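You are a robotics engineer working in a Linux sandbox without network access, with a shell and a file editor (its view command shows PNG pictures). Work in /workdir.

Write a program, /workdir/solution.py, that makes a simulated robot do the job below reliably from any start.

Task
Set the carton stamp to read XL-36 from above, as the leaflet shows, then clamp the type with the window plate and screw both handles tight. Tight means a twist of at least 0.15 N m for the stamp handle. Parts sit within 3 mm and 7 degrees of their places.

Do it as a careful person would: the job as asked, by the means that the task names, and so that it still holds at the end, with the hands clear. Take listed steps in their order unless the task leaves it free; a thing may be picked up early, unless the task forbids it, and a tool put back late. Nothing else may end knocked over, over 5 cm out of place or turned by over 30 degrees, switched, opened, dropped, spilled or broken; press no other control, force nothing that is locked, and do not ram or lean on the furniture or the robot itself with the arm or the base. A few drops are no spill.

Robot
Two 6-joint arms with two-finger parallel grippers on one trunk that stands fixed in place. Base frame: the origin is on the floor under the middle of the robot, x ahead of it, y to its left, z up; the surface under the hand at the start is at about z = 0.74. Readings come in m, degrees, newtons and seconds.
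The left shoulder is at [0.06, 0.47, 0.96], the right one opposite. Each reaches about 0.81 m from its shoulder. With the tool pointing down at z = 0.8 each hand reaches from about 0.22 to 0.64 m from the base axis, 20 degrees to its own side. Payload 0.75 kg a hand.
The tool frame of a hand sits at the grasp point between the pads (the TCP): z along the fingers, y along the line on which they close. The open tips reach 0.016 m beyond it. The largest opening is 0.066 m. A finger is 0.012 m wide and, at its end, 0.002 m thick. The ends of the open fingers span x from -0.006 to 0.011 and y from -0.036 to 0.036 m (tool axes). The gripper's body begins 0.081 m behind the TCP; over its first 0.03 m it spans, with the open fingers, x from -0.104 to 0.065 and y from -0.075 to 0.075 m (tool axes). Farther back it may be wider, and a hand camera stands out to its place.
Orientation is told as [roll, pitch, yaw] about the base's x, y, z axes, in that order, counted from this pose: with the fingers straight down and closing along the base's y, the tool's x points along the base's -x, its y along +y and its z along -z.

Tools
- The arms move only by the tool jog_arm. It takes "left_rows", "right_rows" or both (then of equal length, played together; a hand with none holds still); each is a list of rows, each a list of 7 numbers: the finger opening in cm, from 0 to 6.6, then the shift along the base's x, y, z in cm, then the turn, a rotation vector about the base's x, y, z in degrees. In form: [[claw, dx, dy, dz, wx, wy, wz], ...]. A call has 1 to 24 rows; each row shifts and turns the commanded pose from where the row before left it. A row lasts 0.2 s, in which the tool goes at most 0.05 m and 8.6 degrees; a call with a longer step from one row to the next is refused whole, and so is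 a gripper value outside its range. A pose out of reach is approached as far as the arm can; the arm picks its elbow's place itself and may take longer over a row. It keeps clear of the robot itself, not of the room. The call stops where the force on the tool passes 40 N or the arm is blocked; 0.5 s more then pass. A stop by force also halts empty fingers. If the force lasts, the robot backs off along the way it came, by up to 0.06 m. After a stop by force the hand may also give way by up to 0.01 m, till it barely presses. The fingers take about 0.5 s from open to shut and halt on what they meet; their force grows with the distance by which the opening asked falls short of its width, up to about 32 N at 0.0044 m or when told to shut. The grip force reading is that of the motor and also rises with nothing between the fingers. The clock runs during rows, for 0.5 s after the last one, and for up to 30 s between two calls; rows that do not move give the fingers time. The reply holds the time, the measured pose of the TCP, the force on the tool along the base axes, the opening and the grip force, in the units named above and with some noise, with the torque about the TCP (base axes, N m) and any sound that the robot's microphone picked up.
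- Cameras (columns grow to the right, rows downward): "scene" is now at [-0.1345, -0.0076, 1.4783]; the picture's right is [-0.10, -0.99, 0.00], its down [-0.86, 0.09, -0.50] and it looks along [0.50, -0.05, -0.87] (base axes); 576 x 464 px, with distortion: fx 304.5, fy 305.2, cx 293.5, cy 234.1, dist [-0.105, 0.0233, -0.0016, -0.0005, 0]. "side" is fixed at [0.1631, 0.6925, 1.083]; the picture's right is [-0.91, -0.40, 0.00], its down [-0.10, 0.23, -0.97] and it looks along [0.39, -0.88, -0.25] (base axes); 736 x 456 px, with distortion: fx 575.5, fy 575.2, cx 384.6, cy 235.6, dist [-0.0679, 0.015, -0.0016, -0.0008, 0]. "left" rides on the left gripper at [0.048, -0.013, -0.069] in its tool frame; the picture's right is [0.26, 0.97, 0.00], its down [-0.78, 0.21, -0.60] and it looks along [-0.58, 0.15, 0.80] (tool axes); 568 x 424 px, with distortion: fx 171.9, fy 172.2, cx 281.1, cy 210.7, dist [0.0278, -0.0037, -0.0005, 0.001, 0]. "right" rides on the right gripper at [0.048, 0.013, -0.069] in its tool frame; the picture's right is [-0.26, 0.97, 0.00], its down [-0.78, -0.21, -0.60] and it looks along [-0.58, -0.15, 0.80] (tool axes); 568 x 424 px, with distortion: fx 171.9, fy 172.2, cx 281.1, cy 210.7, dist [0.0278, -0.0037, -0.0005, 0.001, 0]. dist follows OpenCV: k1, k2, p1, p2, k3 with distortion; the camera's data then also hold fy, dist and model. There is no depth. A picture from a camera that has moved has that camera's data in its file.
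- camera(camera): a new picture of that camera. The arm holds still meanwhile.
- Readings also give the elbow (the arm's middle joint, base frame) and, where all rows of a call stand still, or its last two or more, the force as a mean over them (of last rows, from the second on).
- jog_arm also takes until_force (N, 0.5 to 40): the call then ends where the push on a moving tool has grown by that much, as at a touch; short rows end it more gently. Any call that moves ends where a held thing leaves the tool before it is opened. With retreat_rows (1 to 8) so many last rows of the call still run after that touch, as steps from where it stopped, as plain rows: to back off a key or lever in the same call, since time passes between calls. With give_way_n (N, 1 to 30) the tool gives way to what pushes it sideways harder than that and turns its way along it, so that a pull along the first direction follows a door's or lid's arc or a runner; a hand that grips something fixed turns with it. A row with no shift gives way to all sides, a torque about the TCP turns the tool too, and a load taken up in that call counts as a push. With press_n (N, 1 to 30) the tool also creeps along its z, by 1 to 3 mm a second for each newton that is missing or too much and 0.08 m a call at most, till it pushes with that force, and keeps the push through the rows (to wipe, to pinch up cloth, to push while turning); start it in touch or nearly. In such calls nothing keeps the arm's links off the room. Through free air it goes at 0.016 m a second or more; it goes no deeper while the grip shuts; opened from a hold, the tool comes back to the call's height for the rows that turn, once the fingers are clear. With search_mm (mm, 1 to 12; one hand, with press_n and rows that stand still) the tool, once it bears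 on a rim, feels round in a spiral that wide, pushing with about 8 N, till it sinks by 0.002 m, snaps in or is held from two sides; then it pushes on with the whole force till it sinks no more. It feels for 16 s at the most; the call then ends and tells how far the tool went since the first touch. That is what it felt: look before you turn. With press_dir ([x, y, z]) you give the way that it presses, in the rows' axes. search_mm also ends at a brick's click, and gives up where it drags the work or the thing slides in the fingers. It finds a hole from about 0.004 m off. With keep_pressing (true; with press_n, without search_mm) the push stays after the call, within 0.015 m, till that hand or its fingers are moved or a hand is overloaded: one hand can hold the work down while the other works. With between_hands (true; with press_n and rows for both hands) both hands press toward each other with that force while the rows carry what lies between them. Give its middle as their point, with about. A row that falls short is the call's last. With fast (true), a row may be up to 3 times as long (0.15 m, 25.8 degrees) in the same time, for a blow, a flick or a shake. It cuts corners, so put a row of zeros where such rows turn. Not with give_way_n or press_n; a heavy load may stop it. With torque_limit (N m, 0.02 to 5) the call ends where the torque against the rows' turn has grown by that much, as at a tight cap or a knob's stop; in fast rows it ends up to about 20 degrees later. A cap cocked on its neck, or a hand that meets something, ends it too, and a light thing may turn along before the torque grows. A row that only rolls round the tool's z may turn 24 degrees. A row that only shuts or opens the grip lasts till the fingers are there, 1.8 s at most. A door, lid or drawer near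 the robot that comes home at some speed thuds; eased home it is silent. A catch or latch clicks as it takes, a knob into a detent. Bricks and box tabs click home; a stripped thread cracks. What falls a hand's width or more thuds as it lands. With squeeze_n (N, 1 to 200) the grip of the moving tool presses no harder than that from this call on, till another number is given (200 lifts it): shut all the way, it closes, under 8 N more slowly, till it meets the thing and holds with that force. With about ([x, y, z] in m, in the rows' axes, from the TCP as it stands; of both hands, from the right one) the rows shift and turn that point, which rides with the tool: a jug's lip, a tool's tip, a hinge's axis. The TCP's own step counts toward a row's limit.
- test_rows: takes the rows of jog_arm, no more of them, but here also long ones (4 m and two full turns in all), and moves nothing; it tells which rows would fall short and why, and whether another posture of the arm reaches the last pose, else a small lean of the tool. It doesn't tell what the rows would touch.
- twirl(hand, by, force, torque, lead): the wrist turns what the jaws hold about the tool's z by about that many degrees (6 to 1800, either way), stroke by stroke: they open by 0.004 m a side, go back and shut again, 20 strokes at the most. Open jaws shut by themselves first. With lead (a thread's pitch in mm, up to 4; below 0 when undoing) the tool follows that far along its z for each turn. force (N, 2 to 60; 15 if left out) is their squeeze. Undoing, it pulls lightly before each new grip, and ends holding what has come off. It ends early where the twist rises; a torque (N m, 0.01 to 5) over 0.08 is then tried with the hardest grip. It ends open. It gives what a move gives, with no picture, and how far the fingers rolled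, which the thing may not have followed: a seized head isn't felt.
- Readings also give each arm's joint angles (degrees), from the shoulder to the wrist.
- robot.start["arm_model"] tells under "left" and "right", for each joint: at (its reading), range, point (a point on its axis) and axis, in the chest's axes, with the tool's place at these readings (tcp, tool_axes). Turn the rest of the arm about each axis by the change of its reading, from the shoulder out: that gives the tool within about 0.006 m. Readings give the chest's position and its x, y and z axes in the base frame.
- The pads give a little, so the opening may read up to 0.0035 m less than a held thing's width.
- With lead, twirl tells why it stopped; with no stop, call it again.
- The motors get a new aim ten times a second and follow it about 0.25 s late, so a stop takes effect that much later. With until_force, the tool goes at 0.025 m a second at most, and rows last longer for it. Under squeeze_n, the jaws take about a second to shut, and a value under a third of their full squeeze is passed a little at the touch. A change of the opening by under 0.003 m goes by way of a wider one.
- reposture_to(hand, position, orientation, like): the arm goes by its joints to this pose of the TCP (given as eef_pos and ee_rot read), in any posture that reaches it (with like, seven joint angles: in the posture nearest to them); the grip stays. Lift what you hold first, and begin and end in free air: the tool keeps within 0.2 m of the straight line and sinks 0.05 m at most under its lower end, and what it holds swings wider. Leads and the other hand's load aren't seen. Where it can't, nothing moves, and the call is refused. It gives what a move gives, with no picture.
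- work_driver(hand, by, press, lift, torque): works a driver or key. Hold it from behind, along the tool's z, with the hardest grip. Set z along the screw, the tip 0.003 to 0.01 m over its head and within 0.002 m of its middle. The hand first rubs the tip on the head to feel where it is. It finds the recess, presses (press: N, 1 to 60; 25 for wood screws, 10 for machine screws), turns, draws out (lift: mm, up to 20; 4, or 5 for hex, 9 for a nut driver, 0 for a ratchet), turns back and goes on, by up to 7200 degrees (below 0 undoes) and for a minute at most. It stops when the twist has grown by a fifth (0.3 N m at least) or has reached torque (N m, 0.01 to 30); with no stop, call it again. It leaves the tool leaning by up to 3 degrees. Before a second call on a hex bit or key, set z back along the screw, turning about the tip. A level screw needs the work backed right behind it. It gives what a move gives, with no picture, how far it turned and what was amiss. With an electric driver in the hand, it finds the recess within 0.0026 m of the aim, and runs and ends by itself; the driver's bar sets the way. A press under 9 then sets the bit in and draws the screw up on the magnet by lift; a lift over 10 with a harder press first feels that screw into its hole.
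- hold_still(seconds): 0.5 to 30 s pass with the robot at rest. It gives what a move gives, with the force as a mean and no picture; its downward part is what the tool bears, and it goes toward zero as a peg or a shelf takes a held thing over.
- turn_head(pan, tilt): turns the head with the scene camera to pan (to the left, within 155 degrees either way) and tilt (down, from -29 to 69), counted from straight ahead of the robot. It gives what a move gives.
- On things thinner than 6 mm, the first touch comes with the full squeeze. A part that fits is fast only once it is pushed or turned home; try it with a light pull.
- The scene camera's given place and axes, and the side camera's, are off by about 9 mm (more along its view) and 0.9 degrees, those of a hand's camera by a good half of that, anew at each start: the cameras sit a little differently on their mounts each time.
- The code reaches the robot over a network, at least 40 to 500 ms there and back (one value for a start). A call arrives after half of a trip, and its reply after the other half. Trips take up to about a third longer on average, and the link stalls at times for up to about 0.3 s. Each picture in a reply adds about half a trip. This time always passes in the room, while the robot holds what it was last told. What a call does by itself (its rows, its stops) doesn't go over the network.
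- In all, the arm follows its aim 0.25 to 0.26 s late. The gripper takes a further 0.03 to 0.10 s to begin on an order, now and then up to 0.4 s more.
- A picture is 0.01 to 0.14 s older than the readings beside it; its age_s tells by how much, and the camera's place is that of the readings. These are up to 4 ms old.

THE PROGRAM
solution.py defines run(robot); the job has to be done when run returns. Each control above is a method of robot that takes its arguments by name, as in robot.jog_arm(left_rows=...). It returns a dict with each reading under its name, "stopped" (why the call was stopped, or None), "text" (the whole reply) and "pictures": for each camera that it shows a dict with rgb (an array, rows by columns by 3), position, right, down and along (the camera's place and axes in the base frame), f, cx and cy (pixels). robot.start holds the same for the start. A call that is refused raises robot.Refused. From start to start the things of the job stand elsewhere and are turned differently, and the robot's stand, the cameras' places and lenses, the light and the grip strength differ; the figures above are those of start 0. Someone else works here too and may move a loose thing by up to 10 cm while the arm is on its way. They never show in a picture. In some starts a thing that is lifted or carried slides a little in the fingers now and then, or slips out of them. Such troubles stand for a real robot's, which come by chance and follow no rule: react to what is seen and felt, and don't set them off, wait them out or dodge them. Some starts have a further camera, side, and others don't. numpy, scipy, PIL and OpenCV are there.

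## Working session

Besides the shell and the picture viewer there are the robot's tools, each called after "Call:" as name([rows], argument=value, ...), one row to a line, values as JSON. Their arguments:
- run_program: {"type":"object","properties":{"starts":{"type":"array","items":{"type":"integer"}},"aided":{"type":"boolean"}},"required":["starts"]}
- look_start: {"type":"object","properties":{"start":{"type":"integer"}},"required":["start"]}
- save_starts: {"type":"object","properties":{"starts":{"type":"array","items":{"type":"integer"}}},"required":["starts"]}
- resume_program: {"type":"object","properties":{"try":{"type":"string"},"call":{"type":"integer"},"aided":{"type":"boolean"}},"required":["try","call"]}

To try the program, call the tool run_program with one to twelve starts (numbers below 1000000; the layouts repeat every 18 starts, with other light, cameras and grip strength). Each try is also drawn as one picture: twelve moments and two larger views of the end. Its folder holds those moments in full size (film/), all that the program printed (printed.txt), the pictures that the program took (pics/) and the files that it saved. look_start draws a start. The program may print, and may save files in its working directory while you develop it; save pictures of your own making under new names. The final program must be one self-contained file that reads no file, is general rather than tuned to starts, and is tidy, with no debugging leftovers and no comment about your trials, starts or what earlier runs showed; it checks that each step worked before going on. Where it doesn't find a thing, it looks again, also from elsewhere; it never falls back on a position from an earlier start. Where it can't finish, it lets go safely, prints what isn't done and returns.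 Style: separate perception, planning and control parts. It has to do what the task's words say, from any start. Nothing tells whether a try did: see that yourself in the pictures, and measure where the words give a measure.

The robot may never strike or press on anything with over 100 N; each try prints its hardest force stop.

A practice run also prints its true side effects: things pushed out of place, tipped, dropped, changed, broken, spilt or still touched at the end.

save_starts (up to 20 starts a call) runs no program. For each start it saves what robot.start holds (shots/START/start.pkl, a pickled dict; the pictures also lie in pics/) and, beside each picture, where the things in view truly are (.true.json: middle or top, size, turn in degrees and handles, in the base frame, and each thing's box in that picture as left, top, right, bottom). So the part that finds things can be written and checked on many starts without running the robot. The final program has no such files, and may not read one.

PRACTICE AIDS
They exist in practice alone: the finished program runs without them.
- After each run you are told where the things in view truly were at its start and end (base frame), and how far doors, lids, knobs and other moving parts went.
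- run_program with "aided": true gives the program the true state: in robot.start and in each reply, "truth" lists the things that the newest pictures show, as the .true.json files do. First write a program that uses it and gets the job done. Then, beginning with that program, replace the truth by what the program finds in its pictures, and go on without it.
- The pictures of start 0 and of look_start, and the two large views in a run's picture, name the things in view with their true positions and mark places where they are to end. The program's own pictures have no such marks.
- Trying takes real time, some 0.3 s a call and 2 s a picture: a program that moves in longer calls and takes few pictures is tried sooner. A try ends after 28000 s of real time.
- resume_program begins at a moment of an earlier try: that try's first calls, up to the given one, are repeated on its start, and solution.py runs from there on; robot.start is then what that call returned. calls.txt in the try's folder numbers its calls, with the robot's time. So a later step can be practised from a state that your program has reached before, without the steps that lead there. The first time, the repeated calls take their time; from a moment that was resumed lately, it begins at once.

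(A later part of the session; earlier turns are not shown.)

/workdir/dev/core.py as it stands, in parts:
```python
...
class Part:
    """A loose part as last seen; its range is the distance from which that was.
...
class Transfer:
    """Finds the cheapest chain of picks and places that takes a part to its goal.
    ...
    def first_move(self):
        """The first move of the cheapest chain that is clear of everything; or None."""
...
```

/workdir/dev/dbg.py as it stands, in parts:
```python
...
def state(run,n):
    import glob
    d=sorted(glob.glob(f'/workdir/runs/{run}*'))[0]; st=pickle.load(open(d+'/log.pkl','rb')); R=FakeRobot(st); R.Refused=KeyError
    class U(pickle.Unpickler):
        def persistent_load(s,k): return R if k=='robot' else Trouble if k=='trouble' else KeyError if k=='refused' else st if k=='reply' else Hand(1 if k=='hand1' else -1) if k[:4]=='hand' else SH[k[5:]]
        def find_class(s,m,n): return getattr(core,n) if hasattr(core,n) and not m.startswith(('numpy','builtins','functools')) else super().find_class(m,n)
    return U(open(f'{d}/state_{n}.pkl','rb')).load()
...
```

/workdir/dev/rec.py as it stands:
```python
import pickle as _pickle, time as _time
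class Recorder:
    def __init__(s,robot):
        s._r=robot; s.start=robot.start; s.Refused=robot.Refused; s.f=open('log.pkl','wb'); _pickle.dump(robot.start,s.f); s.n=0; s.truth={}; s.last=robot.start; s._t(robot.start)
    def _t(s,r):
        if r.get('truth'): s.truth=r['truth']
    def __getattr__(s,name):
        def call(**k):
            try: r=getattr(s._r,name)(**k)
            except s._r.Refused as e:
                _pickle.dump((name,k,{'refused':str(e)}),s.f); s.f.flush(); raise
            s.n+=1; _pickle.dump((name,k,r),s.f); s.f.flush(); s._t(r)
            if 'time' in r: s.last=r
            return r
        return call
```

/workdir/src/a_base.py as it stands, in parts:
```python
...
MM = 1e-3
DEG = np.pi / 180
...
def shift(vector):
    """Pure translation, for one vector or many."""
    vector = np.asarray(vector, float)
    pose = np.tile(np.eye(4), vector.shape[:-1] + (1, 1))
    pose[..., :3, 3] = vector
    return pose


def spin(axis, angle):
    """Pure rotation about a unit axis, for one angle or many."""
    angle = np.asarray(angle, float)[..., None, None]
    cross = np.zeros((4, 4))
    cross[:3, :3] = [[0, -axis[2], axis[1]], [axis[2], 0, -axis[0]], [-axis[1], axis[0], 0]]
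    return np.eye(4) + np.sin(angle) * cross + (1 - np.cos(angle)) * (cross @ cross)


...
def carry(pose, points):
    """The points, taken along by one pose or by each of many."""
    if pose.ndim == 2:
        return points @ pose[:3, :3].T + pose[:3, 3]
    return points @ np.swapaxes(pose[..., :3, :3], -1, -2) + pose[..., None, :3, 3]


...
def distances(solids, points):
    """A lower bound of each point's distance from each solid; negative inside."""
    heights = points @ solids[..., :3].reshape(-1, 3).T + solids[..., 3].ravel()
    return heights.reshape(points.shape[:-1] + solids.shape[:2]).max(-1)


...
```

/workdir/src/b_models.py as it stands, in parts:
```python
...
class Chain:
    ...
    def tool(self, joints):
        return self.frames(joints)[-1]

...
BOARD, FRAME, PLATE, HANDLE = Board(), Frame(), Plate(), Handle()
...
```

```bash
cd /workdir && cat src/g_control.py src/i_job.py
```

```text
# ======================================================================================
# Control: the soft arms
# ======================================================================================

class Arm:
    """Moves one arm, making up for the sag and the friction of its joints."""

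    SAG = np.array([0, 0.15, 0.15, 0.55, 0.55, 0]) * DEG
    FRICTION = np.array([0.06, 0.15, 0.34, 0.12, 0.12, 0.1]) * DEG
    FRICTION_PER_LOAD = np.array([0, 0.085, 0, 0, 0, 0]) * DEG
    EASE = np.array([1, 0.65, 0.7, 1, 1, 1])
    ROLL_FRICTION = 0.05
    ROWS_PER_CALL = 24
    FULL_SQUEEZE = 200
    LONGEST_LEAD = 40 * MM

    def __init__(self, robot, name):
        self.robot, self.name = robot, name
        sign = 1 if name == "right" else -1
        self.chain, self.hand = Chain(sign), Hand(sign)
        start = robot.start
        self.shoulder = shift(np.round(start["chest position"], 3) + start["arm_model"][name]["point"][1])
        self.mount = invert(self._tool_read(start)) @ View(start["pictures"][name]).stated
        self.calibration = self.command = None
        self.lean, self.bias, self.adrift = np.zeros(6), np.zeros(6), False
        self.aperture = WIDEST_OPENING
        self._read(start)

    def _tool_read(self, reply):
        tool = shift(reply[f"{self.name}_eef_pos"])
        tool[:3, :3] = Rotation.from_euler("xyz", reply[f"{self.name}_ee_rot"], degrees=True).as_matrix()
        return tool @ DOWN

    def _read(self, reply):
        joints = np.delete(reply[f"{self.name}_joint angles"], 2) * DEG
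        miss = reply[f"{self.name}_eef_pos"] - (self.shoulder @ self.chain.tool(joints))[:3, 3]
        self.joints = joints + np.linalg.pinv(self.chain.jacobian(joints, np.zeros(3))[:3], 0.05) @ miss
        self.opening = reply[f"{self.name}_width"]
        self.reply = reply

    @property
    def tool(self):
        return self.calibration.tool(self.joints)

    def _friction(self, joints):
        return self.FRICTION + self.FRICTION_PER_LOAD * abs(self.chain.loads(joints))

    def _aim(self, joints, lean):
        """The command, in the base frame, under which the joints come to rest at these angles."""
        aim = joints + self.bias - self.SAG * self.chain.loads(joints) + lean * self._friction(joints)
        return self.shoulder @ self.chain.tool(aim)

    def reposture(self, joints):
        """Goes to the posture in free air; afterwards the command is known again."""
        self.bias, self.lean, self.adrift = np.zeros(6), np.zeros(6), False
        self.command = self._aim(joints, self.lean)
        orientation = Rotation.from_matrix((self.command @ DOWN)[:3, :3]).as_euler("xyz", degrees=True)
        self._read(self.robot.reposture_to(
            hand=self.name, position=self.command[:3, 3].tolist(), orientation=orientation.tolist(),
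            like=np.insert(joints / DEG, 2, 0).tolist()))

    def _send(self, aims, **options):
        """Takes the command through the aims, a row each; tells why it stopped early, if so."""
        rows = []
        for aim in aims:
            step = gap(aim, self.command) / spreads(10, 1)
            count = 1 + int(max(np.linalg.norm(step[:3]) / 4.9, np.linalg.norm(step[3:]) / 8.5))
            rows += [[100 * self.aperture] + (step / count).tolist()] * count
            self.command = aim
        for first in range(0, len(rows), self.ROWS_PER_CALL):
            self._read(self.robot.jog_arm(
                **{f"{self.name}_rows": rows[first:first + self.ROWS_PER_CALL]}, **options))
            if self.reply["stopped"]:
                self.command, self.adrift = self._aim(self.joints, 0 * self.lean), True
                return self.reply["stopped"]
        return None

    def go(self, postures, free=True):
        """Goes through the postures, a row each. In free air it learns from what is left over."""
        motions = np.diff(np.vstack([self.joints, postures]), axis=0)
        leans = []
        for motion in motions:
            self.lean = np.where(abs(motion) > 0.005 * DEG, np.sign(motion), self.lean)
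            leans.append(self.lean)
        self.lean = np.clip(self.lean, -self.EASE, self.EASE)
        stopped = self._send(self._aim(np.vstack([self.joints, postures, postures[-1], postures[-1]]),
                                       np.array([leans[0]] + leans + [leans[-1], self.lean])))
        if stopped:
            raise Trouble(f"the {self.name} arm stopped: {stopped}")
        if free:
            self.bias = np.clip(self.bias + 0.7 * (postures[-1] - self.joints), -2 * DEG, 2 * DEG)

    def relax(self):
        """Stops pressing on whatever the hand touches."""
        self.lean = np.zeros(6)
        self.go(self.joints[None], free=False)

    def glide(self, goal, speed=0.1, free=True):
        """Goes to the goal in a straight line."""
        self.go(paced(self.chain, straight(self, self.tool, goal), speed), free)

    def travel(self, path, speed=0.2):
        """Goes along a path that ends in free air."""
        self.bias *= 0.5
        self.go(paced(self.chain, path, speed))
        if self.adrift:
            self.reposture(path[-1])

    def settle(self, goal, point, spread, rounds=8):
        """Creeps up on the goal until the pose at a point of the tool is about within the spread.

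        The stiffer joints move only when that is worth their uncertainty.
        """
        for tolerance in 1.15 ** np.arange(rounds):
            miss = gap(goal, self.tool, carry(self.tool, point)) / spread
            if abs(miss).max() <= tolerance:
                return
            slope = self.calibration.jacobian(self.joints, point) / spread[:, None]
            if abs(np.linalg.lstsq(slope, miss, rcond=1e-6)[0]).max() > 8 * DEG:
                raise Trouble(f"the {self.name} hand does not get to its place")
            options = []
            for used in itertools.product((0, 1), repeat=3):
                step = np.linalg.lstsq(slope * (used + (1, 1, 1)), miss, rcond=1e-6)[0] * (used + (1, 1, 1))
                doubt = (step != 0) * (0.03 * DEG + 0.25 * self._friction(self.joints) * (step * self.lean <= 0))
                options.append((((slope @ step - miss) ** 2).sum() + ((slope * doubt) ** 2).sum(), tuple(step)))
            self.go((self.joints + min(options)[1])[None])

    def drag(self, step, point):
        """Eases the weight off a gripped point and draws it along a level step; gives the way that it went.

        The command leads the hand ever more until it follows.
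        """
        start, lead, way, lift = self.tool, np.zeros(3), np.zeros(3), 2.5 * MM * Z
        for goal, slack in ((lift, (4, 4, 1)), (lift + step, (0.6, 0.6, 1.5)), (step, (1.5, 1.5, 0.8))):
            for _ in range(14):
                miss = (goal - way) * (abs(goal - way) > np.array(slack) * MM)
                if not miss.any() or np.linalg.norm(lead + miss - way) > self.LONGEST_LEAD:
                    break
                lead = lead + unit(miss) * np.clip(np.linalg.norm(miss), MM, 4 * MM)
                self.go(self.calibration.joints(shift(lead) @ start)[None], free=False)
                way = carry(self.tool, point) - carry(start, point)
                trace("drag", goal / MM, lead / MM, way / MM)
        self.relax()
        return way * (1, 1, 0)

    def grip(self, aperture, squeeze=FULL_SQUEEZE):
        """Opens or shuts the fingers with the arm at rest."""
        self.aperture = aperture
        self._send([self.command], squeeze_n=squeeze)

    def twist(self, before):
        """The clockwise twist about the vertical that the hand gives, having come from a posture."""
        roll = -self._tool_read(self.reply)[:3, 2] @ self.reply[f"{self.name}_torque"]
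        rolled = np.clip(self.chain.sign * (self.joints - before)[5] / DEG, -1, 1)
        return (roll - self.ROLL_FRICTION * rolled) / -self.tool[2, 2]

    def picture(self):
        """A view from the hand's camera with the fingers marked; the joints are read from it."""
        view = View(self.robot.camera(camera=self.name)["pictures"][self.name])
        tool = invert(self.shoulder) @ view.stated @ invert(self.mount)
        miss = gap(tool, self.chain.tool(self.joints))
        self.joints = self.joints + np.linalg.pinv(self.chain.jacobian(self.joints, np.zeros(3)), 0.02) @ miss
        return view


class Hold:
    """A part between the fingers of a hand.

    Its seat is the grasp as the fingers set it when they shut, or as its last slip left it.
    """

    PADS = np.array([4, 0, 9]) * MM

    def __init__(self, arm, shape, grasp, shut, width):
        """The fingers were meant to shut in the one grasp and did so in the other; they centre the part."""
        self.arm, self.shape, self.width = arm, shape, width
        across = gap(invert(grasp) @ shut, np.eye(4), self.PADS) * (1, 0, 1, 0, 1, 0)
        self.grasp = self.seat = grasp @ nudge(np.eye(4), across, self.PADS)
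        self.seen = self.slid = False

    @property
    def part(self):
        return Part(self.shape, self.arm.tool @ invert(self.grasp))

    @property
    def firm(self):
        return self.arm.opening > 0.6 * min(self.width, TYPES[2].width)

    def measure(self, view, screens):
        """Finds out from a view of the hand's camera how the part sits, if it is seen."""
        tool = view.pose @ invert(self.arm.calibration.mount)
        fit, slid = find_held(self.shape, self.part.pose, tool @ invert(self.seat), tool @ shift(self.PADS),
                              view, screens)
        self.seen = fit is not None
        if fit:
            self.grasp = invert(fit.pose) @ self.arm.tool
        if slid:
            self.seat, self.slid = invert(fit.pose) @ tool, True

    def move(self, pose, speed=0.04, free=True):
        self.arm.glide(pose @ self.grasp, speed, free)

    def settle(self, pose, spread, rounds=8):
        """Brings the origin of the part to the pose, as exactly as the joints allow."""
        self.arm.settle(pose @ self.grasp, invert(self.grasp)[:3, 3], spread, rounds)
# ======================================================================================
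# The job
# ======================================================================================

class Job:
    """Sets the types, lays the plate on them and screws the handles down.

    Places are poses in the axes of the stamp frame, so they follow it when it is moved.
    """

    SNUG, TIGHT = 0.1, 0.31
    SEARCH = np.array([(0, 0), (-1, 0), (1, 0), (0, -1), (0, 1), (-2, 0), (2, 0)]) * 1.3 * MM
    MISHAPS_PER_STEP = 8

    def __init__(self, robot):
        self.cell, self.setbacks = Workcell(robot), (Trouble, robot.Refused)
        self.avoided, self.done = [], 0

    def steps(self):
        """The steps of the job in their order, each with its name."""
        steps = [("finding the stamp", self.cell.get_ready)]
        edge = SLOT_LENGTH / 2
        for shape in TYPES:
            place = shift((edge - shape.width / 2) * Y) @ spin(Z, -np.pi / 2)
            steps.append((f"setting the type {shape.name}", partial(self.install, shape, place, self.set_type)))
            edge -= shape.width + 0.15 * MM
        steps.append(("laying the window plate", partial(self.install, PLATE, shift(TYPE_TOP * Z), self.lay_plate)))
        studs = {"left": STUD_Y, "right": -STUD_Y}
        steps += [(f"fitting the {side} handle", partial(self.fitted_handle, studs[side])) for side in studs]
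        for side, grade, twist in (("left", "down", 0), ("right", "down", 0),
                                   ("right", "snug", self.SNUG), ("left", "snug", self.SNUG),
                                   ("left", "tight", self.TIGHT), ("right", "tight", self.TIGHT)):
            steps.append((f"screwing the {side} handle {grade}", partial(self.screw, studs[side], twist)))
        return steps + [("setting the stamp back where it stood", self.straighten)]

    def carry_out(self):
        """Takes the steps in their order, and leaves the hands open and clear whatever happens."""
        steps = self.steps()
        try:
            for name, step in steps[self.done:]:
                trace("step", name)
                self.persist(step)
                self.done, self.avoided, self.cell.site.upset = self.done + 1, [], False
        except (Lost, *self.setbacks) as trouble:
            print(f"Stopped because {trouble}. Not done: {'; '.join(name for name, _ in steps[self.done:])}.")
        try:
            self.persist(self.cell.stand_clear)
        except self.setbacks as trouble:
            print(f"The hands are not clear because {trouble}.")

    def persist(self, step):
        """Takes a step; after a mishap it frees the hand and begins the step again."""
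        for mishaps in itertools.count():
            try:
                if mishaps:
                    self.cell.recover()
                return step()
            except self.setbacks as trouble:
                trace("mishap", trouble)
                if mishaps == self.MISHAPS_PER_STEP:
                    raise

    def install(self, shape, place, seat):
        """Brings the part of a shape to its place, by as many regrasps as that needs."""
        cell = self.cell
        for _ in range(16):
            part = cell.find(shape)
            frame = cell.site.frame
            if shape not in TYPES and part.lies_at(frame @ place, 3 * MM):
                return cell.site.seat(part)
            goal = frame @ shift(3 * MM * Z * (shape is PLATE)) @ place
            part, move = plan_move(cell.arms, cell.site, part, goal, self.avoided)
            trace("move", part.shape.name, move.arm.name, move.final, part.centre / MM, part.stands, move.target[:3, 3] / MM)
            self.avoided.append((move.arm, move.source @ move.grasp))
            if not cell.pick(part, move):
                self.avoided.pop()
            elif move.final:
                return seat(shift(place[:3, 3]) @ turn_of(invert(frame) @ move.target))
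            else:
                self.avoided.clear()
                left = cell.set_down(move.target)
                left.inspected = left.visited = part.stands and move.square
        raise Trouble(f"the {shape.name} does not get to its place")

    def enter(self, place, rim, spread, offsets, approach=np.zeros(2)):
        """Brings the foot of the held part just past a rim of this height, trying some offsets from its place."""
        cell, hold = self.cell, self.cell.hold

        def at(height, offset):
            return cell.site.frame @ shift(np.r_[offset, height - place[2, 3]]) @ place

        def check_hold():
            cell.look(take_stock=False)
            trusted = hold.seen and not (hold.slid and hold.shape is HANDLE)
            if not (trusted and cell.can_place(at(max(place[2, 3], rim - 14 * MM), approach))):
                raise Trouble(f"the {hold.shape.name} sits badly in the fingers")

        cell.go_over(hold.arm, at(place[2, 3], approach) @ hold.grasp)
        check_hold()
        hold.move(at(rim + 5 * MM, approach), 0.05)
        check_hold()
        for offset in offsets:
            hold.settle(at(rim + 3 * MM, offset), spread)
            trace("aligned", gap(hold.part.pose, at(rim + 3 * MM, offset)) / spreads(1, 1))
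            hold.move(at(rim - 5.5 * MM, offset), 0.012, free=False)
            trace("lowered", gap(hold.part.pose, at(rim, 0 * offset)) / spreads(1, 1))
            check_hold()
            foot = hold.shape.corners[hold.shape.corners[:, 2] == 0]
            trace("foot", carry(hold.part.pose, foot)[:, 2].max() / MM - rim / MM)
            if carry(hold.part.pose, foot)[:, 2].max() < rim - 2.2 * MM:
                return
            hold.move(at(rim + 4 * MM, offset), 0.02)
        raise Trouble(f"the {hold.shape.name} does not go in")

    def find_in_place(self, part, slack):
        """Looks for a part of the stamp, twice if need be; gives its fit, or None, and whether it is in place."""
        cell, site, fit = self.cell, self.cell.site, None
        for look in (partial(cell.look, take_stock=False), partial(cell.look_at, part.centre, 0.13)):
            view = look()
            others = [other for other in site.seated if other is not part]
            fit = view and find_seated(part, view, site.screens(others)) or fit
            if fit and (abs(gap(fit.pose, part.pose, part.centre)) < slack).all():
                return fit, True
        return fit, False

    def accept(self, place, slack):
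        """Lets go of the held part and checks that it sits in its place."""
        site, part = self.cell.site, self.cell.release()
        part.pose = site.frame @ place
        site.seated.append(part)
        fit, in_place = self.find_in_place(part, slack)
        if fit and not (in_place and part.shape is HANDLE):
            part.pose = fit.pose
        part.inspected = part.visited = True
        if not in_place:
            site.seated.remove(part)
            site.loose += [part] if fit else []
            raise Trouble(f"the {part.shape.name} is not in its place")

    def set_type(self, place):
        """Lowers the held type into the slot with some room and slides it up to the one before."""
        hold, site = self.cell.hold, self.cell.site
        room = min((place[1, 3] - hold.shape.width / 2 + SLOT_LENGTH / 2) / 2, 4 * MM)
        entry = shift(-room * Y) @ place
        self.enter(entry, FRAME_TOP, spreads((0.5, 0.5 if room < 2 * MM else 1.2, 1.8), 1), self.SEARCH,
                   (0, room - 4 * MM))
        hold.move(site.frame @ shift(0.5 * MM * Z) @ entry, 0.03, free=False)
        hold.move(site.frame @ shift([0, 2 * MM if room > 2 * MM else 0, -MM]) @ place, 0.015, free=False)
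        trace("slid", gap(hold.part.pose, site.frame @ place) / spreads(1, 1))
        self.accept(place, spreads((2, 2.5, 2), 5))

    def lay_plate(self, place):
        """Threads the held plate on both studs and lets it down on the types."""
        hold, site = self.cell.hold, self.cell.site
        self.enter(place, STUD_TOP, spreads((0.4, 0.4, 1.8), (0.5, 1, 0.25)), self.SEARCH)
        hold.move(site.frame @ shift(3 * MM * Z) @ place, 0.02, free=False)
        trace("plate down", gap(hold.part.pose, site.frame @ place) / spreads(1, 1))
        self.accept(place, spreads(2, (1.5, 4, 3)))

    def fit_handle(self, place):
        """Puts the held handle on its stud; it lets go only if the thread is felt to bear it."""
        hold, site = self.cell.hold, self.cell.site
        backward = -unit((place @ hold.grasp)[:2, 2])
        offsets = self.SEARCH @ np.array([backward, backward[::-1] * (-1, 1)])
        self.enter(place, STUD_TOP, spreads((0.4, 0.4, 1.8), (1.2, 1.2, 5)), offsets)
        hold.move(site.frame @ shift(-5 * MM * Z) @ place, 0.012, free=False)
        trace("handle down", gap(hold.part.pose, site.frame @ place) / spreads(1, 1))
        if abs(hold.part.pose[2, 3] - THREAD_START) > 3 * MM:
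            raise Trouble("the handle is not on its stud")
        hold.arm.relax()
        self.accept(shift(place[:3, 3]), spreads((2.5, 2.5, 3), (8, 8, 180)))

    def fitted_handle(self, stud):
        """The handle on a stud; one is put there if there is none yet, or none any more."""
        site = self.cell.site
        handle = site.handle_on(stud)
        if handle and not handle.inspected:
            handle.inspected = self.find_in_place(handle, np.inf)[1]
            if not handle.inspected:
                site.seated.remove(handle)
        if not site.handle_on(stud):
            self.install(HANDLE, shift([0, stud, THREAD_START]), self.fit_handle)
        return site.handle_on(stud)

    def screw(self, stud, twist):
        """Spins a handle down until it nearly meets the plate, then turns it on to the twist, if any."""
        screwing = Screwing(self.cell, self.fitted_handle(stud))
        screwing.run_down(PLATE_TOP + 0.3 * MM)
        if twist:
            screwing.tighten(twist)

    def straighten(self):
        """Undoes the wandering of the loose stamp under the strokes, by the handle that is farther off."""
        cell, site = self.cell, self.cell.site
        for _ in range(7):
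            cell.look_at(carry(site.frame, FRAME_TOP * Z), 0.17)
            off = {handle: np.linalg.norm(site.way_home(handle)) for handle in map(site.handle_on, both(STUD_Y))}
            trace("off", *[site.way_home(handle)[:2] / MM for handle in off])
            if max(off.values()) < 1.3 * MM:
                return
            Screwing(cell, max(off, key=off.get)).draw_home()


def run(robot):
    Job(robot).carry_out()
```

```bash
cd /workdir && cat src/h_workcell.py; cat dev/t.py; cat tmp/k4.py
```

```text
# ======================================================================================
# Control: looking, picking up and setting down
# ======================================================================================

class Workcell:
    """Both arms at the board. One works at a time while the other is parked."""

    PARKED = np.array([5, -10, 105, 0, 85, 5]) * DEG
    HEAD_POSES = [(0, 50), (0, 58), (-15, 50), (15, 50), (0, 42)]
    FIRST_LOOKS = [(-0.03, 0.08, 0.27), (-0.06, 0.17, 0.2), (0, 0.03, 0.19), (0.02, 0.13, 0.23), (-0.07, 0.05, 0.21)]
    OVERVIEWS = [(-0.12, 0), (0.08, 0), (-0.15, -0.2), (0.08, -0.25), (-0.05, -0.38), (-0.22, -0.35),
                 (-0.15, 0.2), (0.1, 0.25), (-0.03, 0.38), (-0.24, 0)]

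    def __init__(self, robot):
        self.robot = robot
        self.arms = [Arm(robot, name) for name in ("left", "right")]
        self.site = self.active = self.hold = None
        self.last_seen = {}

    def get_ready(self):
        """Finds the board, calibrates both arms on it and takes stock of the parts."""
        for arm in self.arms:
            arm.reposture(self.PARKED)
        for pan, tilt in self.HEAD_POSES:
            self.robot.turn_head(pan=pan, tilt=tilt)
            board = find_board(View(self.robot.camera(camera="scene")["pictures"]["scene"]))
            if board is not None:
                break
        else:
            raise Trouble("the stamp is not in sight")
        self.site = Site(board)
        for arm in self.arms:
            arm.calibration = Calibration(arm.chain, invert(board) @ arm.shoulder, arm.mount)
        for arm in self.arms:
            self._calibrate(arm)

    def _calibrate(self, arm):
        shots, calibration = [], arm.calibration
        for x, y, distance in self.FIRST_LOOKS:
            tool = viewpoint(arm, self.site.solids(), np.array([x, -y * arm.chain.sign, 0]), distance)
            if tool is not None:
                self.go(arm, tool)
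                shots.append((arm.picture(), arm.joints))
            if len(shots) < 3 or not calibration.learn_mount([view for view, _ in shots], arm.opening):
                continue
            located = []
            for view, joints in shots * 2:
                self._cover(arm, view)
                calibration.forget(joints)
                located.append(calibration.locate(view, joints, self.site.landmarks, screens_of(self.site.loose)))
            good = [view for (view, _), found in zip(shots, located[len(shots):]) if found]
            if len(good) >= 3:
                for view in good:
                    self.site.update(view)
                trace("calibrated", arm.name, len(shots), calibration.errors[:6] / DEG, calibration.errors[12:15] / MM)
                return
        raise Trouble(f"the {arm.name} hand's camera cannot find the stamp")

    @staticmethod
    def _cover(arm, view):
        view.cover([carry(invert(arm.calibration.mount), piece) for piece in arm.hand.in_sight(arm.opening)])

    def _load(self):
        return carry(invert(self.hold.grasp), self.hold.shape.skin) if self.hold else NO_POINTS

    def park(self):
        if self.active:
            self.go(self.active, self.active.calibration.tool(self.PARKED))
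            self.active = None

    def go(self, arm, tool):
        """Takes a hand over everything to a pose in free air."""
        if self.active is not arm:
            self.park()
        self.active = arm
        arm.travel(route(arm, self.site, tool, self._load()), 0.15 if self.hold else 0.25)

    def go_over(self, arm, tool):
        """Takes a hand to where it can come straight down to a pose."""
        self.go(arm, hovering(arm, self.site, tool, self._load()))

    def rise(self):
        """Lifts the working hand straight up, clear of everything loose."""
        arm = self.active
        arm.go(paced(arm.chain, lifting(arm, hovering(arm, self.site, arm.tool, self._load())), 0.08))

    def look(self, take_stock=True):
        """Takes a picture with the working hand and learns what it can; gives the view."""
        arm, site = self.active, self.site
        if self.hold and not self.hold.firm:
            raise Trouble(f"the {self.hold.shape.name} slipped out")
        view = arm.picture()
        self._cover(arm, view)
        held = [self.hold.part] if self.hold else []
        screens = screens_of(site.loose + site.seated + held, HALO)
        arm.calibration.glance(view, arm.joints, np.concatenate([screens, placed(FRAME.solids, site.frame)]))
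        site.track_frame(view, held)
        before = arm.tool  # dev
        located = arm.calibration.locate(view, arm.joints, site.landmarks, screens)
        trace("look", view, arm, located, gap(view.pose, before @ arm.calibration.mount) / spreads(1, 1))
        if self.hold:
            self.hold.measure(view, site.screens(site.seated))
        if take_stock:
            site.update(view, held)
        return view

    def look_at(self, target, distance, sideways=None):
        """Looks at a point with the handier of the two hands; gives the view or None."""
        def remoteness(arm):
            return np.linalg.norm((arm.calibration.shoulder[:3, 3] - target)[:2]) - 0.1 * (arm is self.active)

        for arm in sorted(self.arms, key=remoteness):
            tool = viewpoint(arm, self.site.solids(), target, distance, sideways)
            if tool is not None:
                arm.aperture = WIDEST_OPENING
                self.go(arm, tool)
                return self.look()
        return None

    def _inspect(self, part):
        """Recognises a part afresh from close by."""
        part.range, part.visited = np.inf, True
        self.look_at(part.centre, 0.125)
        for other in self.site.loose:
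            if other.range < NEAR + 0.02 and np.linalg.norm(other.centre - part.centre) < 0.03:
                other.inspected = other.visited = True

    def _candidate(self, shape):
        """Inspects the known parts that may be of this shape; gives the first that holds good, or None."""
        for _ in range(12):
            alike = [part for part in self.site.loose if part.shape.colour == shape.colour
                     and (part.inspected or not part.visited)
                     and (part.shape is shape or not (part.inspected and part.stands))]
            if not alike:
                break
            part = min(alike, key=lambda part: (not part.stands, part.shape is not shape, not part.inspected))
            if part.inspected:
                return part
            self._inspect(part)
        return None

    def find(self, shape):
        """The loose part of this shape or, if that may be it, a type that has to be stood up first."""
        targets = [np.array([x, y, 0]) for x, y in self.OVERVIEWS]
        targets = [self.last_seen[shape]] + targets if shape in self.last_seen else targets
        for distance, sideways in ((0.19, None), (0.17, -X), (0.17, Y), (0.17, -Y)):
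            for target in targets:
                part = self._candidate(shape)
                if part:
                    return part
                self.look_at(target, distance, sideways)
            for part in self.site.loose:
                part.inspected = part.visited = False
            self.site.upset = True
        raise Lost(f"the {shape.name} is not to be found")

    def pick(self, part, move):
        """Picks a part up, unless a last look shows that the move has to be planned anew."""
        arm, planned, tool = move.arm, part.pose, move.source @ move.grasp
        narrowest = (move.width if part.shape is PLATE else span(part, tool)) + FINGER_ROOM
        roomy = crowding(arm, self.site.solids(None if part.shape is PLATE else part), tool, narrowest + 8 * MM) < 1
        arm.aperture = min(narrowest + 8 * MM * roomy, WIDEST_OPENING)
        self.go_over(arm, tool)
        self.look()
        tool = part.pose @ invert(planned) @ tool
        if (part not in self.site.loose or np.linalg.norm(part.centre - carry(planned, part.shape.centre)) > 6 * MM
                or crowding(arm, self.site.solids(part), tool, narrowest - 2 * MM) == np.inf):
            return False
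        upward = unit(Z - tool[2, 1] * tool[:3, 1])
        arm.glide(shift((15 if part.askew else 7) * MM * upward) @ tool, 0.07)
        arm.glide(tool, 0.03)
        arm.settle(tool, Hold.PADS, spreads(1.2, 1.5), 2)
        trace("at grasp", gap(arm.tool, tool) / spreads(1, 1))
        if np.linalg.norm(gap(arm.tool, tool)[:3]) > 4.5 * MM:
            raise Trouble(f"something keeps the fingers from the {part.shape.name}")
        arm.grip(0)
        self.last_seen[part.shape] = part.centre
        hold = Hold(arm, part.shape, move.grasp, move.grasp @ invert(tool) @ arm.tool, move.width)
        trace("gripped", arm.opening / MM, move.width / MM)
        if not (hold.firm and arm.opening < narrowest - 5 * MM):
            part.inspected = part.visited = False
            raise Trouble(f"the fingers missed the {part.shape.name}")
        self.site.loose.remove(part)
        self.hold = hold
        self.rise()
        return True

    def can_place(self, pose):
        """Whether the hand can bring the part to the pose as it holds it now."""
        hold = self.hold
        return (reach_costs(hold.arm, pose[None], hold.grasp[None], 20 * DEG)[0, 0]
                + crowding(hold.arm, self.site.solids(), pose @ hold.grasp, hold.width + FINGER_ROOM - 2 * MM)) < np.inf

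    def release(self):
        """Opens the fingers and lifts the hand; gives the part that it leaves."""
        hold, part = self.hold, self.hold.part
        self.last_seen[part.shape] = part.centre
        self.hold = None
        hold.arm.grip(min(hold.arm.opening + FINGER_ROOM, WIDEST_OPENING))
        self.rise()
        return part

    def set_down(self, pose=None):
        """Sets the held part down in this pose or, failing that, wherever there is room."""
        hold = self.hold
        for _ in range(4):
            if pose is None:
                pose = plan_put_down(hold.arm, self.site, hold.part, hold.grasp, hold.width)
            if pose is None:
                break
            self.go_over(hold.arm, pose @ hold.grasp)
            self.look()
            if self.can_place(pose) and clearance(screens_of(self.site.loose), carry(pose, hold.shape.skin)) > 4 * MM:
                hold.move(shift(8 * MM * Z) @ pose, 0.07)
                hold.move(shift(-1.5 * MM * Z) @ pose, 0.02, free=False)
                trace("set down", gap(hold.part.pose, pose) / spreads(1, 1))
                part = self.release()
                part.pose = shift((part.centre - carry(pose, part.shape.centre)) * (1, 1, 0)) @ pose
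                self.site.loose.append(part)
                return part
            pose = None
        raise Trouble(f"there is no room to set the {hold.shape.name} down")

    def recover(self):
        """After a mishap: sets down what is still held and lifts the open hand."""
        arm = self.active
        if self.site:
            self.site.upset = True
        if self.hold and self.hold.firm:
            self.rise()
            self.set_down()
        elif arm:
            if self.hold:
                self.last_seen[self.hold.shape] = self.hold.part.centre * (1, 1, 0)
                self.hold = None
            arm.grip(min(max(arm.aperture, arm.opening + FINGER_ROOM), WIDEST_OPENING))
            self.rise()

    def stand_clear(self):
        """Leaves both hands empty and parked."""
        self.recover()
        self.park()


class Screwing:
    """Works on a handle that sits on its stud, stroke by stroke, and keeps count of its height.

    A light squeeze spins the handle but can neither tighten nor loosen it.
    """

    OPEN = 2 * BULB_RADIUS + 18 * MM
    LIGHT_SQUEEZE = 10
    STEP = 7 * DEG
    FIRM_TWIST = 0.16

    def __init__(self, cell, handle):
        self.cell, self.handle = cell, handle
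        self.arm, self.grasp, self.sweep = plan_stroke(cell.arms, cell.site, handle)
        self.angle, cell.site.wanders = None, True

    def _path(self, start, end, press=0.0):
        """Postures between two angles of the stroke that press the handle down by aiming this much lower."""
        angles = np.linspace(start, end, 2 + int(abs(end - start) / (3 * DEG)))
        sinks = np.outer(press * np.minimum(angles / (20 * DEG), 1), -Z)
        tools = shift(sinks) @ self.handle.pose @ spin(Z, -angles) @ self.grasp
        return paced(self.arm.chain, self.arm.calibration.joints(tools), 0.2)

    def _take_hold(self, squeeze):
        """Grips the handle at the start of a stroke, coming from above or from the end of the last one."""
        cell, arm = self.cell, self.arm
        if self.angle is None:
            arm.aperture = self.OPEN
            cell.go_over(arm, self.handle.pose @ self.grasp)
            cell.look(take_stock=False)
            arm.glide(self.handle.pose @ self.grasp, 0.04)
        else:
            arm.grip(self.OPEN)
            arm.go(self._path(self.angle, 0))
            cell.look(take_stock=False)
        arm.settle(self.handle.pose @ self.grasp, Hold.PADS, spreads((1.2, 1.2, 1.6), 1.5), 5)
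        if np.linalg.norm(gap(arm.tool, self.handle.pose @ self.grasp)[:3]) > 4.5 * MM:
            raise Trouble("something keeps the fingers from a handle")
        arm.grip(0, squeeze)
        self.angle = 0

    def _check_hold(self):
        if abs(self.arm.opening - 2 * BULB_RADIUS + MM) > 3 * MM:
            self.handle.inspected = False
            raise Trouble("a handle is not between the fingers")

    def _turn(self, by, squeeze, press):
        """Turns the handle by this angle, or what the stroke has left; gives the twist that it takes."""
        arm = self.arm
        if self.angle is None or self.sweep - self.angle < self.STEP:
            self._take_hold(squeeze)
        self._check_hold()
        by = min(by, self.sweep - self.angle)
        path = self._path(self.angle, self.angle + by, press)
        shortly_before = path[-4] if len(path) > 3 else arm.joints
        arm.go(path, free=False)
        self.angle += by
        sunk = min(by / (2 * np.pi) * THREAD_PITCH, self.handle.pose[2, 3] - PLATE_TOP + THREAD_PITCH / 2)
        self.handle.pose = shift(-sunk * Z) @ self.handle.pose
        trace("turn", by / DEG, "z %.2f twist %.2f" % (self.handle.pose[2, 3] / MM, arm.twist(shortly_before)), arm.opening / MM, gap(arm.tool, self.handle.pose @ spin(Z, -self.angle) @ self.grasp, carry(arm.tool, Hold.PADS)) / spreads(1, 1))
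        return arm.twist(shortly_before)

    def _let_go(self):
        if self.angle is not None:
            self.arm.grip(self.OPEN)
            self.arm.adrift, self.angle = True, None
            self.cell.rise()

    def run_down(self, height):
        """Spins the handle down until its foot is at this height."""
        while self.handle.pose[2, 3] > height + 0.05 * THREAD_PITCH:
            self._turn((self.handle.pose[2, 3] - height) / THREAD_PITCH * 2 * np.pi, self.LIGHT_SQUEEZE, 5 * MM)
        self._let_go()

    def tighten(self, twist):
        """Turns the handle in small steps until it takes this twist, or stays firm while the fingers slip."""
        turn = partial(self._turn, self.STEP * (1 if twist > self.FIRM_TWIST else 2), Arm.FULL_SQUEEZE, 1.5 * MM)
        last, firm_steps = turn(), 0
        for _ in range(60):
            reading = turn()
            level, last = (last + reading) / 2, reading
            firm_steps += level > self.FIRM_TWIST
            if level > twist or reading > twist + 0.12 or firm_steps == 6:
                self._let_go()
                return
        raise Trouble("a handle does not come tight")

    def draw_home(self):
        """Draws the handle, and the stamp with it, towards where its stud stood at first."""
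        site = self.cell.site
        self._take_hold(Arm.FULL_SQUEEZE)
        self._check_hold()
        step = site.way_home(self.handle)
        site.drag_frame(self.handle.centre, self.arm.drag(unit(step) * min(np.linalg.norm(step), 8 * MM), Hold.PADS))
        self._let_go()
# tracing tail: trace() goes to trace.txt, views to views.pkl, job state to state_N.pkl
np.set_printoptions(precision=1,suppress=True,linewidth=220)
import os as _os, traceback as _tb
_R=None; _F=open('trace.txt','w'); _V=[]; _J=[]; _t0=_time.time()
def trace(tag,*a):
    if tag=='look':
        v,arm=a[:2]; h=_J[0].cell.hold; site=_J[0].cell.site
        _V.append(dict(n=_R.n,pose=v.pose,tool=arm.tool,opening=arm.opening,mount=arm.calibration.mount,ok=a[2],frame=site.frame,held=h and (h.shape.name,h.part.pose),loose=[(p.shape.name,p.pose,p.range) for p in site.loose],seated=[(p.shape.name,p.pose) for p in site.seated]))
        _pickle.dump(_V,open('views.pkl','wb')); a=(len(_V)-1,arm.name[0])+a[2:]
    if tag in('step','move','mishap'): save_state()
    print(f"{_R.n:4d} {_R.last['time']:5.0f} {tag}",*[np.round(x,1) if isinstance(x,(float,np.floating)) else x for x in a],file=_F,flush=True)
_SH={s.name:s for s in [HANDLE,PLATE]+TYPES+SPARES}; _SH.update(Board=BOARD,Frame=FRAME)
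_CL=('Assembly','Job','Workcell','Arm','Chain','Calibration','Site','Part','Hold','Landmarks','Outline')
class _P(_pickle.Pickler):
    def persistent_id(s,o):
        if o is _R: return 'robot'
        if o is _R.Refused: return 'refused'
        if isinstance(o,Shape): return 'shape'+o.name
        if o is BOARD or o is FRAME: return 'shape'+type(o).__name__
        if isinstance(o,Hand): return 'hand%d'%(o is _J[0].cell.arms[1].hand)
        if isinstance(o,dict) and 'pictures' in o: return 'reply'
        if o is Trouble: return 'trouble'
class _U(_pickle.Unpickler):
    def persistent_load(s,k): return _R if k=='robot' else Trouble if k=='trouble' else _R.Refused if k=='refused' else _R.start if k=='reply' else Hand(1 if k=='hand1' else -1) if k[:4]=='hand' else _SH[k[5:]]
    def find_class(s,m,n): return globals()[n] if n in _CL else super().find_class(m,n)
def save_state():
    import sys,types
    m=sys.modules.setdefault(Job.__module__,types.ModuleType(Job.__module__))
    for k in _CL: setattr(m,k,globals()[k])
    _P(open(f'state_{_R.n}.pkl','wb')).dump(_J[0])
_run=run; _init=Job.__init__
def _job_init(s,robot): _init(s,robot); _J.append(s)
Job.__init__=_job_init
def resume(path):
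    job=_U(open(path,'rb')).load(); _J.append(job); return job
def run(robot):
    global _R
    _R=Recorder(robot)
    try: (main if 'main' in globals() else _run)(_R)
    except Exception: print(_tb.format_exc()[-900:]); print(_tb.format_exc(),file=_F,flush=True)
    L=open('trace.txt').read().splitlines()
    print('calls',_R.n,'sim',_R.last['time'],'real %.0f'%(_time.time()-_t0),'mishaps',[l[11:70] for l in L if ' mishap ' in l])
import sys,glob; sys.path.insert(0,'/workdir/dev')
from dbg import *
np.set_printoptions(precision=1)
job=state('029_start205',198); cell=job.cell; site=cell.site; cell.hold=None; site.upset=site.wanders=False
for p in site.loose+site.seated: p.askew=False
def plate(c,roll,pitch=0,yaw=0): return shift(np.array(c)*MM)@spin(Z,yaw*DEG)@spin(X,pitch*DEG)@spin(Y,roll*DEG)@shift(-PLATE.centre)
for name,pose,askew in [('rests',plate((120,-70,12.5),0),0),('205',plate((30,11,18),52),1),('40',plate((33,-15,15.4),40),1),('27',plate((44,-25,11.8),27),1),('flat',plate((55,-30,2.5),0),0),('flat yaw',plate((57,-30,2.5),0,0,4),0),
    ('on rest',plate((74,-40,8),-15),1),('one rest',plate((105,-25,10),0,5),1),('studs',plate((4,-3,51.5),0),1),('stud in window',plate((3,-25,42),0,5),1),('near side',plate((-30,-5,18),-52),1),('table',plate((-200,0,-8.5),0),0),('steep',plate((33,0,20.5),70),1)]:
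    part=Part(PLATE,pose,.1,bool(askew)); site.loose.append(part); t=time.time()
    T=Transfer(cell.arms,site,part,shift(35*MM*Z)); m=T.first_move(); site.loose.remove(part)
    if not m: print(name,'NONE %.1fs'%(time.time()-t),len(T.poses)); continue
    print(name,'%.1fs'%(time.time()-t),len(T.poses),end=' ')
    for s,a,g in T.found:
        gr=T.grips[a%len(T.grasps)]; tool=T.poses[s]@T.grasps[a%len(T.grasps)]
        print('|','lr'[a//len(T.grasps)],'xyz'[gr.axis.argmax()],gr.point/MM,'z',tool[:3,2],'cost %.1f %.1f'%(T.costs[s,a],T.costs[g,a]),'->',T.kinds[g],T.poses[g][:2,3]/MM,end=' ')
    print()
```

```bash
cd /workdir && python build.py && cat > tmp/k5.py <<'E'
import sys,glob; sys.path.insert(0,'/workdir/dev')
from dbg import *
np.set_printoptions(precision=1)
job=state('029_start205',198); cell=job.cell; site=cell.site; cell.hold=None; site.upset=site.wanders=False
for p in site.loose+site.seated: p.askew=False
def plate(c,roll,pitch=0,yaw=0): return shift(np.array(c)*MM)@spin(Z,yaw*DEG)@spin(X,pitch*DEG)@spin(Y,roll*DEG)@shift(-PLATE.centre)
for name,pose,askew in [('one rest',plate((105,-25,10),0,5),1),('one rest b',plate((105,-25,10),0,-5),1),('one rest c',plate((120,-10,8),0,-4.5),1)]:
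    part=Part(PLATE,pose,.1,bool(askew)); site.loose.append(part); t=time.time()
    print(name,'lowest',carry(pose,PLATE.corners)[:,2].min()/MM, 'dist',distances(BOARD.solids,carry(pose,PLATE.skin)).min()/MM)
    T=Transfer(cell.arms,site,part,shift(35*MM*Z)); print(np.isfinite(T.costs[0]).sum(), end=' ')
    m=T.first_move(); site.loose.remove(part); print(np.isfinite(T.costs[0]).sum())
    if not m: print(name,'NONE %.1fs'%(time.time()-t),len(T.poses)); continue
    print(name,'%.1fs'%(time.time()-t),len(T.poses),end=' ')
    for s,a,g in T.found:
        gr=T.grips[a%len(T.grasps)]; tool=T.poses[s]@T.grasps[a%len(T.grasps)]
        print('|','lr'[a//len(T.grasps)],'xyz'[gr.axis.argmax()],gr.point/MM,'z',tool[:3,2],'cost %.1f %.1f'%(T.costs[s,a],T.costs[g,a]),'->',T.kinds[g],T.poses[g][:2,3]/MM,end=' ')
    print()
E
python tmp/k5.py; cat dev/dbg.py; cat build.py
```

```text
one rest lowest 0.10127512121969102 dist -1.724117283137887
65 0
one rest NONE 1.5s 415
one rest b lowest 0.10127512121969102 dist -3.256856207320841
81 39
one rest b 2.1s 415 | r y [  0.  -66.1   5. ] z [ 0.3 -0.1 -0.9] cost 1.4 1.8 -> goal [0. 0.] 
one rest c lowest -1.16131647119964 dist -3.0378550157856425
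58 24
one rest c 1.5s 415 | r y [  0.  -66.1   5. ] z [ 0.5 -0.1 -0.9] cost 1.9 2.3 -> goal [0. 0.] 
import sys; sys.path.insert(0,'/workdir/dev')
import pickle, time
from core import *
import core
np.set_printoptions(precision=2,suppress=True,linewidth=200)
def canvas(v,z=2,gamma=0.75): return cv2.resize((255*(v.image[...,::-1]/255)**gamma).astype(np.uint8),None,fx=z,fy=z,interpolation=cv2.INTER_CUBIC)
def overlay(im,v,shape,pose,z=2,col=(0,255,0),screens=()):
    eye=carry(invert(pose),v.eye); o=shape.outline(eye); o=o[~screened(shape.solids,eye,o.points)]; P=carry(pose,o.points); P=P[v.shows(P)]; P=P[~screened(screens,v.eye,P)]
    for u in (v.project(P)+.5)*z-.5: cv2.circle(im,tuple(int(round(a*8)) for a in u),5,col,-1,cv2.LINE_AA,3)
    return im
def sheet(ims,n,path='/workdir/tmp/a.png',scale=1):
    h=max(i.shape[0] for i in ims); w=max(i.shape[1] for i in ims); ims=[cv2.copyMakeBorder(i,0,h-i.shape[0],0,w-i.shape[1],0) for i in ims]
    ims+= [0*ims[0]]*((-len(ims))%n); o=np.vstack([np.hstack(ims[i:i+n]) for i in range(0,len(ims),n)])
    cv2.imwrite(path,o if scale==1 else cv2.resize(o,None,fx=scale,fy=scale,interpolation=cv2.INTER_AREA))
def tool_read(r,h):
    T=shift(r[h+'_eef_pos']); T[:3,:3]=Rotation.from_euler('xyz',r[h+'_ee_rot'],degrees=True).as_matrix()@np.diag([-1.,1,-1]); return T
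def load(run):
    import glob
    f=open(glob.glob(f'/workdir/runs/{run.rstrip("/")}{"" if run.endswith("/") else "*"}/log.pkl')[0],'rb'); out=[]
    try:
        while True: out.append(pickle.load(f))
    except (EOFError,pickle.UnpicklingError): pass
    return out[0],out[1:]
def views(run):
    import glob
    st,log=load(run); out=[]
    for d in pickle.load(open(glob.glob(f'/workdir/runs/{run.rstrip("/")}{"" if run.endswith("/") else "*"}/views.pkl')[0],'rb')):
        log2=[l for l in log if 'refused' not in l[2]]
        n,k,r=log2[d['n']-1]; v=View(r['pictures'][k['camera']]); v.pose=d['pose']; v.d=d; v.truth=r.get('truth'); v.hand=Hand(1 if k['camera']=='right' else -1)
        v.cover([carry(invert(d['mount']),p) for p in v.hand.in_sight(d['opening'])]); out.append(v)
    return st,out
def crop(v,p,half=50,z=4,gamma=.75):
    u=v.project(np.array(p)); im=cv2.getRectSubPix(v.image,(2*half,2*half),tuple(u)); return cv2.resize((255*(im[...,::-1]/255)**gamma).astype(np.uint8),None,fx=z,fy=z,interpolation=cv2.INTER_CUBIC)
class FakeRobot:
    def __init__(s,st): s.start=st
def replay(run):
    """yields (name, arm, view, d) with joints as read"""
    import glob
    st,log=load(run); log=[l for l in log if 'refused' not in l[2]]; arms={n:Arm(FakeRobot(st),n) for n in('left','right')}
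    D={d['n']:d for d in pickle.load(open(glob.glob(f'/workdir/runs/{run.rstrip("/")}{"" if run.endswith("/") else "*"}/views.pkl')[0],'rb'))}
    for i,(n,k,r) in enumerate(log):
        if 'time' in r:
            for a in arms.values(): a._read(r)
        if n=='camera' and k['camera']=='scene' and arms['left'].calibration is None:
            B=find_board(View(r['pictures']['scene']))
            for a in arms.values(): a.calibration=Calibration(a.chain,invert(B)@a.shoulder,a.mount)
        elif n=='camera' and k['camera'] in arms:
            a=arms[k['camera']]; a.robot.camera=lambda camera:r; v=a.picture(); v.d=D.get(i+1,{}); yield a,v
def survey():
    for run,L in pickle.load(open('/workdir/tmp/survey.pkl','rb')).items():
        for im,f,c,k,pose,free,d in L:
            v=View(dict(rgb=im,f=f[0],fy=f[1],cx=c[0],cy=c[1],dist=k,right=X,down=Y,along=Z,position=0*X)); v.pose=pose; v.free=free; v.d=d; v.run=run; yield v
NAMES={'letter x type':0,'letter l type':1,'dash type':2,'figure three type':3,'figure six type':4}
def shape_of(name): return TYPES[NAMES[name]] if name in NAMES else PLATE if 'plate' in name else HANDLE
def crop_overlay(v,shape,pose,p,half=45,z=3,col=(0,255,0)):
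    im=crop(v,p,half,z); u0=v.project(np.array(p)); eye=carry(invert(pose),v.eye); o=shape.outline(eye); o=o[~screened(shape.solids,eye,o.points)]
    for u in (v.project(carry(pose,o.points))-u0+half)*z-.5: cv2.circle(im,tuple(int(round(a*8)) for a in u),4,col,-1,cv2.LINE_AA,3)
    return im
SH={s.name:s for s in [HANDLE,PLATE]+TYPES+SPARES}; SH.update(Board=BOARD,Frame=FRAME)
def state(run,n):
    import glob
    d=sorted(glob.glob(f'/workdir/runs/{run}*'))[0]; st=pickle.load(open(d+'/log.pkl','rb')); R=FakeRobot(st); R.Refused=KeyError
    class U(pickle.Unpickler):
        def persistent_load(s,k): return R if k=='robot' else Trouble if k=='trouble' else KeyError if k=='refused' else st if k=='reply' else Hand(1 if k=='hand1' else -1) if k[:4]=='hand' else SH[k[5:]]
        def find_class(s,m,n): return getattr(core,n) if hasattr(core,n) and not m.startswith(('numpy','builtins','functools')) else super().find_class(m,n)
    return U(open(f'{d}/state_{n}.pkl','rb')).load()
def show(run,idx,n=3,z=1.1):
    V=views(run)[1]; ims=[]
    for i in idx:
        v=V[i]; d=v.d; im=canvas(v,z); parts=[Part(SH[a],p) for a,p in d['seated']]+[Part(SH[a],p) for a,p,_ in d['loose']]+([Part(SH[d['held'][0]],d['held'][1])] if d['held'] else [])
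        scr=np.concatenate([BOARD.solids,screens_of(parts)]); overlay(im,v,FRAME,d['frame'],z,screens=scr)
        for p in parts: overlay(im,v,p.shape,p.pose,z,(0,0,255),scr)
        cv2.putText(im,f"{i} n{d['n']}",(5,18),0,.6,(0,255,255),2); ims.append(im)
    sheet(ims,n)
def handle_views():
    for o in pickle.load(open('/workdir/tmp/handles.pkl','rb')):
        v=View(dict(rgb=o['im'],f=o['f'][0],fy=o['f'][1],cx=o['c'][0],cy=o['c'][1],dist=o['k'],right=X,down=Y,along=Z,position=0*X)); v.pose=o['cam']; v.free=o['free']; v.d=o['d']; v.o=o; yield v
import glob,sys,re
text='\n\n\n'.join(open(f).read().strip('\n') for f in sorted(glob.glob('/workdir/src/*.py')))+'\n'
open('/workdir/dev/core.py','w').write(text+'\n\ndef trace(*a): pass\n')
if len(sys.argv)>1 and sys.argv[1]=='final':
    text=''.join(l for l in text.splitlines(True) if not re.match(r'\s*trace\(',l) and not l.rstrip().endswith('# dev'))
    open('/workdir/solution.py','w').write(text)
elif len(sys.argv)>1: open('/workdir/solution.py','w').write(text+'\n\n'+open('/workdir/dev/rec.py').read()+'\n\n'+open(sys.argv[1]).read()+(f'''
def main(robot):
    job=resume('/workdir/runs/{sys.argv[2]}/state_{sys.argv[3]}.pkl'); {sys.argv[4] if len(sys.argv)>4 else 'pass'}
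    job.carry_out()
''' if len(sys.argv)>2 else ''))
```

```bash
cd /workdir && cat dev/rec.py; cat tmp/e.py | head -20; cat dev/ed.py; tail -5 runs/029_start205/trace.txt; grep -n "True$" runs/029_start{195,200,205}/trace.txt | grep held | head
```

```text
import pickle as _pickle, time as _time
class Recorder:
    def __init__(s,robot):
        s._r=robot; s.start=robot.start; s.Refused=robot.Refused; s.f=open('log.pkl','wb'); _pickle.dump(robot.start,s.f); s.n=0; s.truth={}; s.last=robot.start; s._t(robot.start)
    def _t(s,r):
        if r.get('truth'): s.truth=r['truth']
    def __getattr__(s,name):
        def call(**k):
            try: r=getattr(s._r,name)(**k)
            except s._r.Refused as e:
                _pickle.dump((name,k,{'refused':str(e)}),s.f); s.f.flush(); raise
            s.n+=1; _pickle.dump((name,k,r),s.f); s.f.flush(); s._t(r)
            if 'time' in r: s.last=r
            return r
        return call
import sys; sys.path.insert(0,'/workdir/dev')
from ed import edit
edit('a_base',("first = itemgetter(0)\n\n\ndef unit","def unit"),("\n\n\nclass Trouble","\nSCORE = itemgetter(0)\n\n\nclass Trouble"))
edit('b_models',
(("    Its ups are the directions","    strokes = ()"),'''    Its ups are the directions that may point up when it rests on level ground, its leanings those
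    when it does not. Its berth is the oval of free ground that it needs to be set down.
    """

'''),
("class Shape:\n",'''class Grip(NamedTuple):
    """A closing axis, the point between the pads and how far the fingertips pass that point."""

    axis: np.ndarray
    point: np.ndarray
    width: float
    overreach: float
    weakness: float = 0.0


class Shape:
def edit(p,*pairs):
    p='/workdir/src/'+p+'.py' if '/' not in p else p
    s=open(p).read()
    for a,b in pairs:
        if isinstance(a,tuple):
            i=s.index(a[0]); assert s.count(a[0])==1,(p,a[0],s.count(a[0])); j=len(s) if a[1] is None else s.index(a[1],i); s=s[:i]+b+s[j:]
        else:
            assert s.count(a)==1,(p,a,s.count(a)); s=s.replace(a,b)
    open(p,'w').write(s)
 288   622 look 82 r True [ 0.3  0.   0.5 -0.1 -0.1  0.1]
 291   631 look 83 l True [ 0.1 -0.4 -0.2 -0.1 -0.   0.1]
 293   635 look 84 l True [ 0.2  0.2  0.1  0.   0.  -0.1]
 295   638 look 85 l False [ 0.  0. -0.  0.  0.  0.]
 298   646 look 86 r True [0.1 0.3 0.1 0.2 0.1 0. ]
runs/029_start195/trace.txt:174: 230   446 held handle 0.63/30 0.94/44 [-0.3 -0.4  8.1  0.1 -0.9  0. ] True
runs/029_start200/trace.txt:187: 253   457 held handle 0.65/28 0.90/36 [ 1.  -0.8 11.6  0.9  1.9 -0.3] True
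runs/029_start205/trace.txt:133: 175   389 held 6 0.51/51 0.94/89 [-0.1 -0.5  8.6 -0.3  3.4 -0.1] True
```

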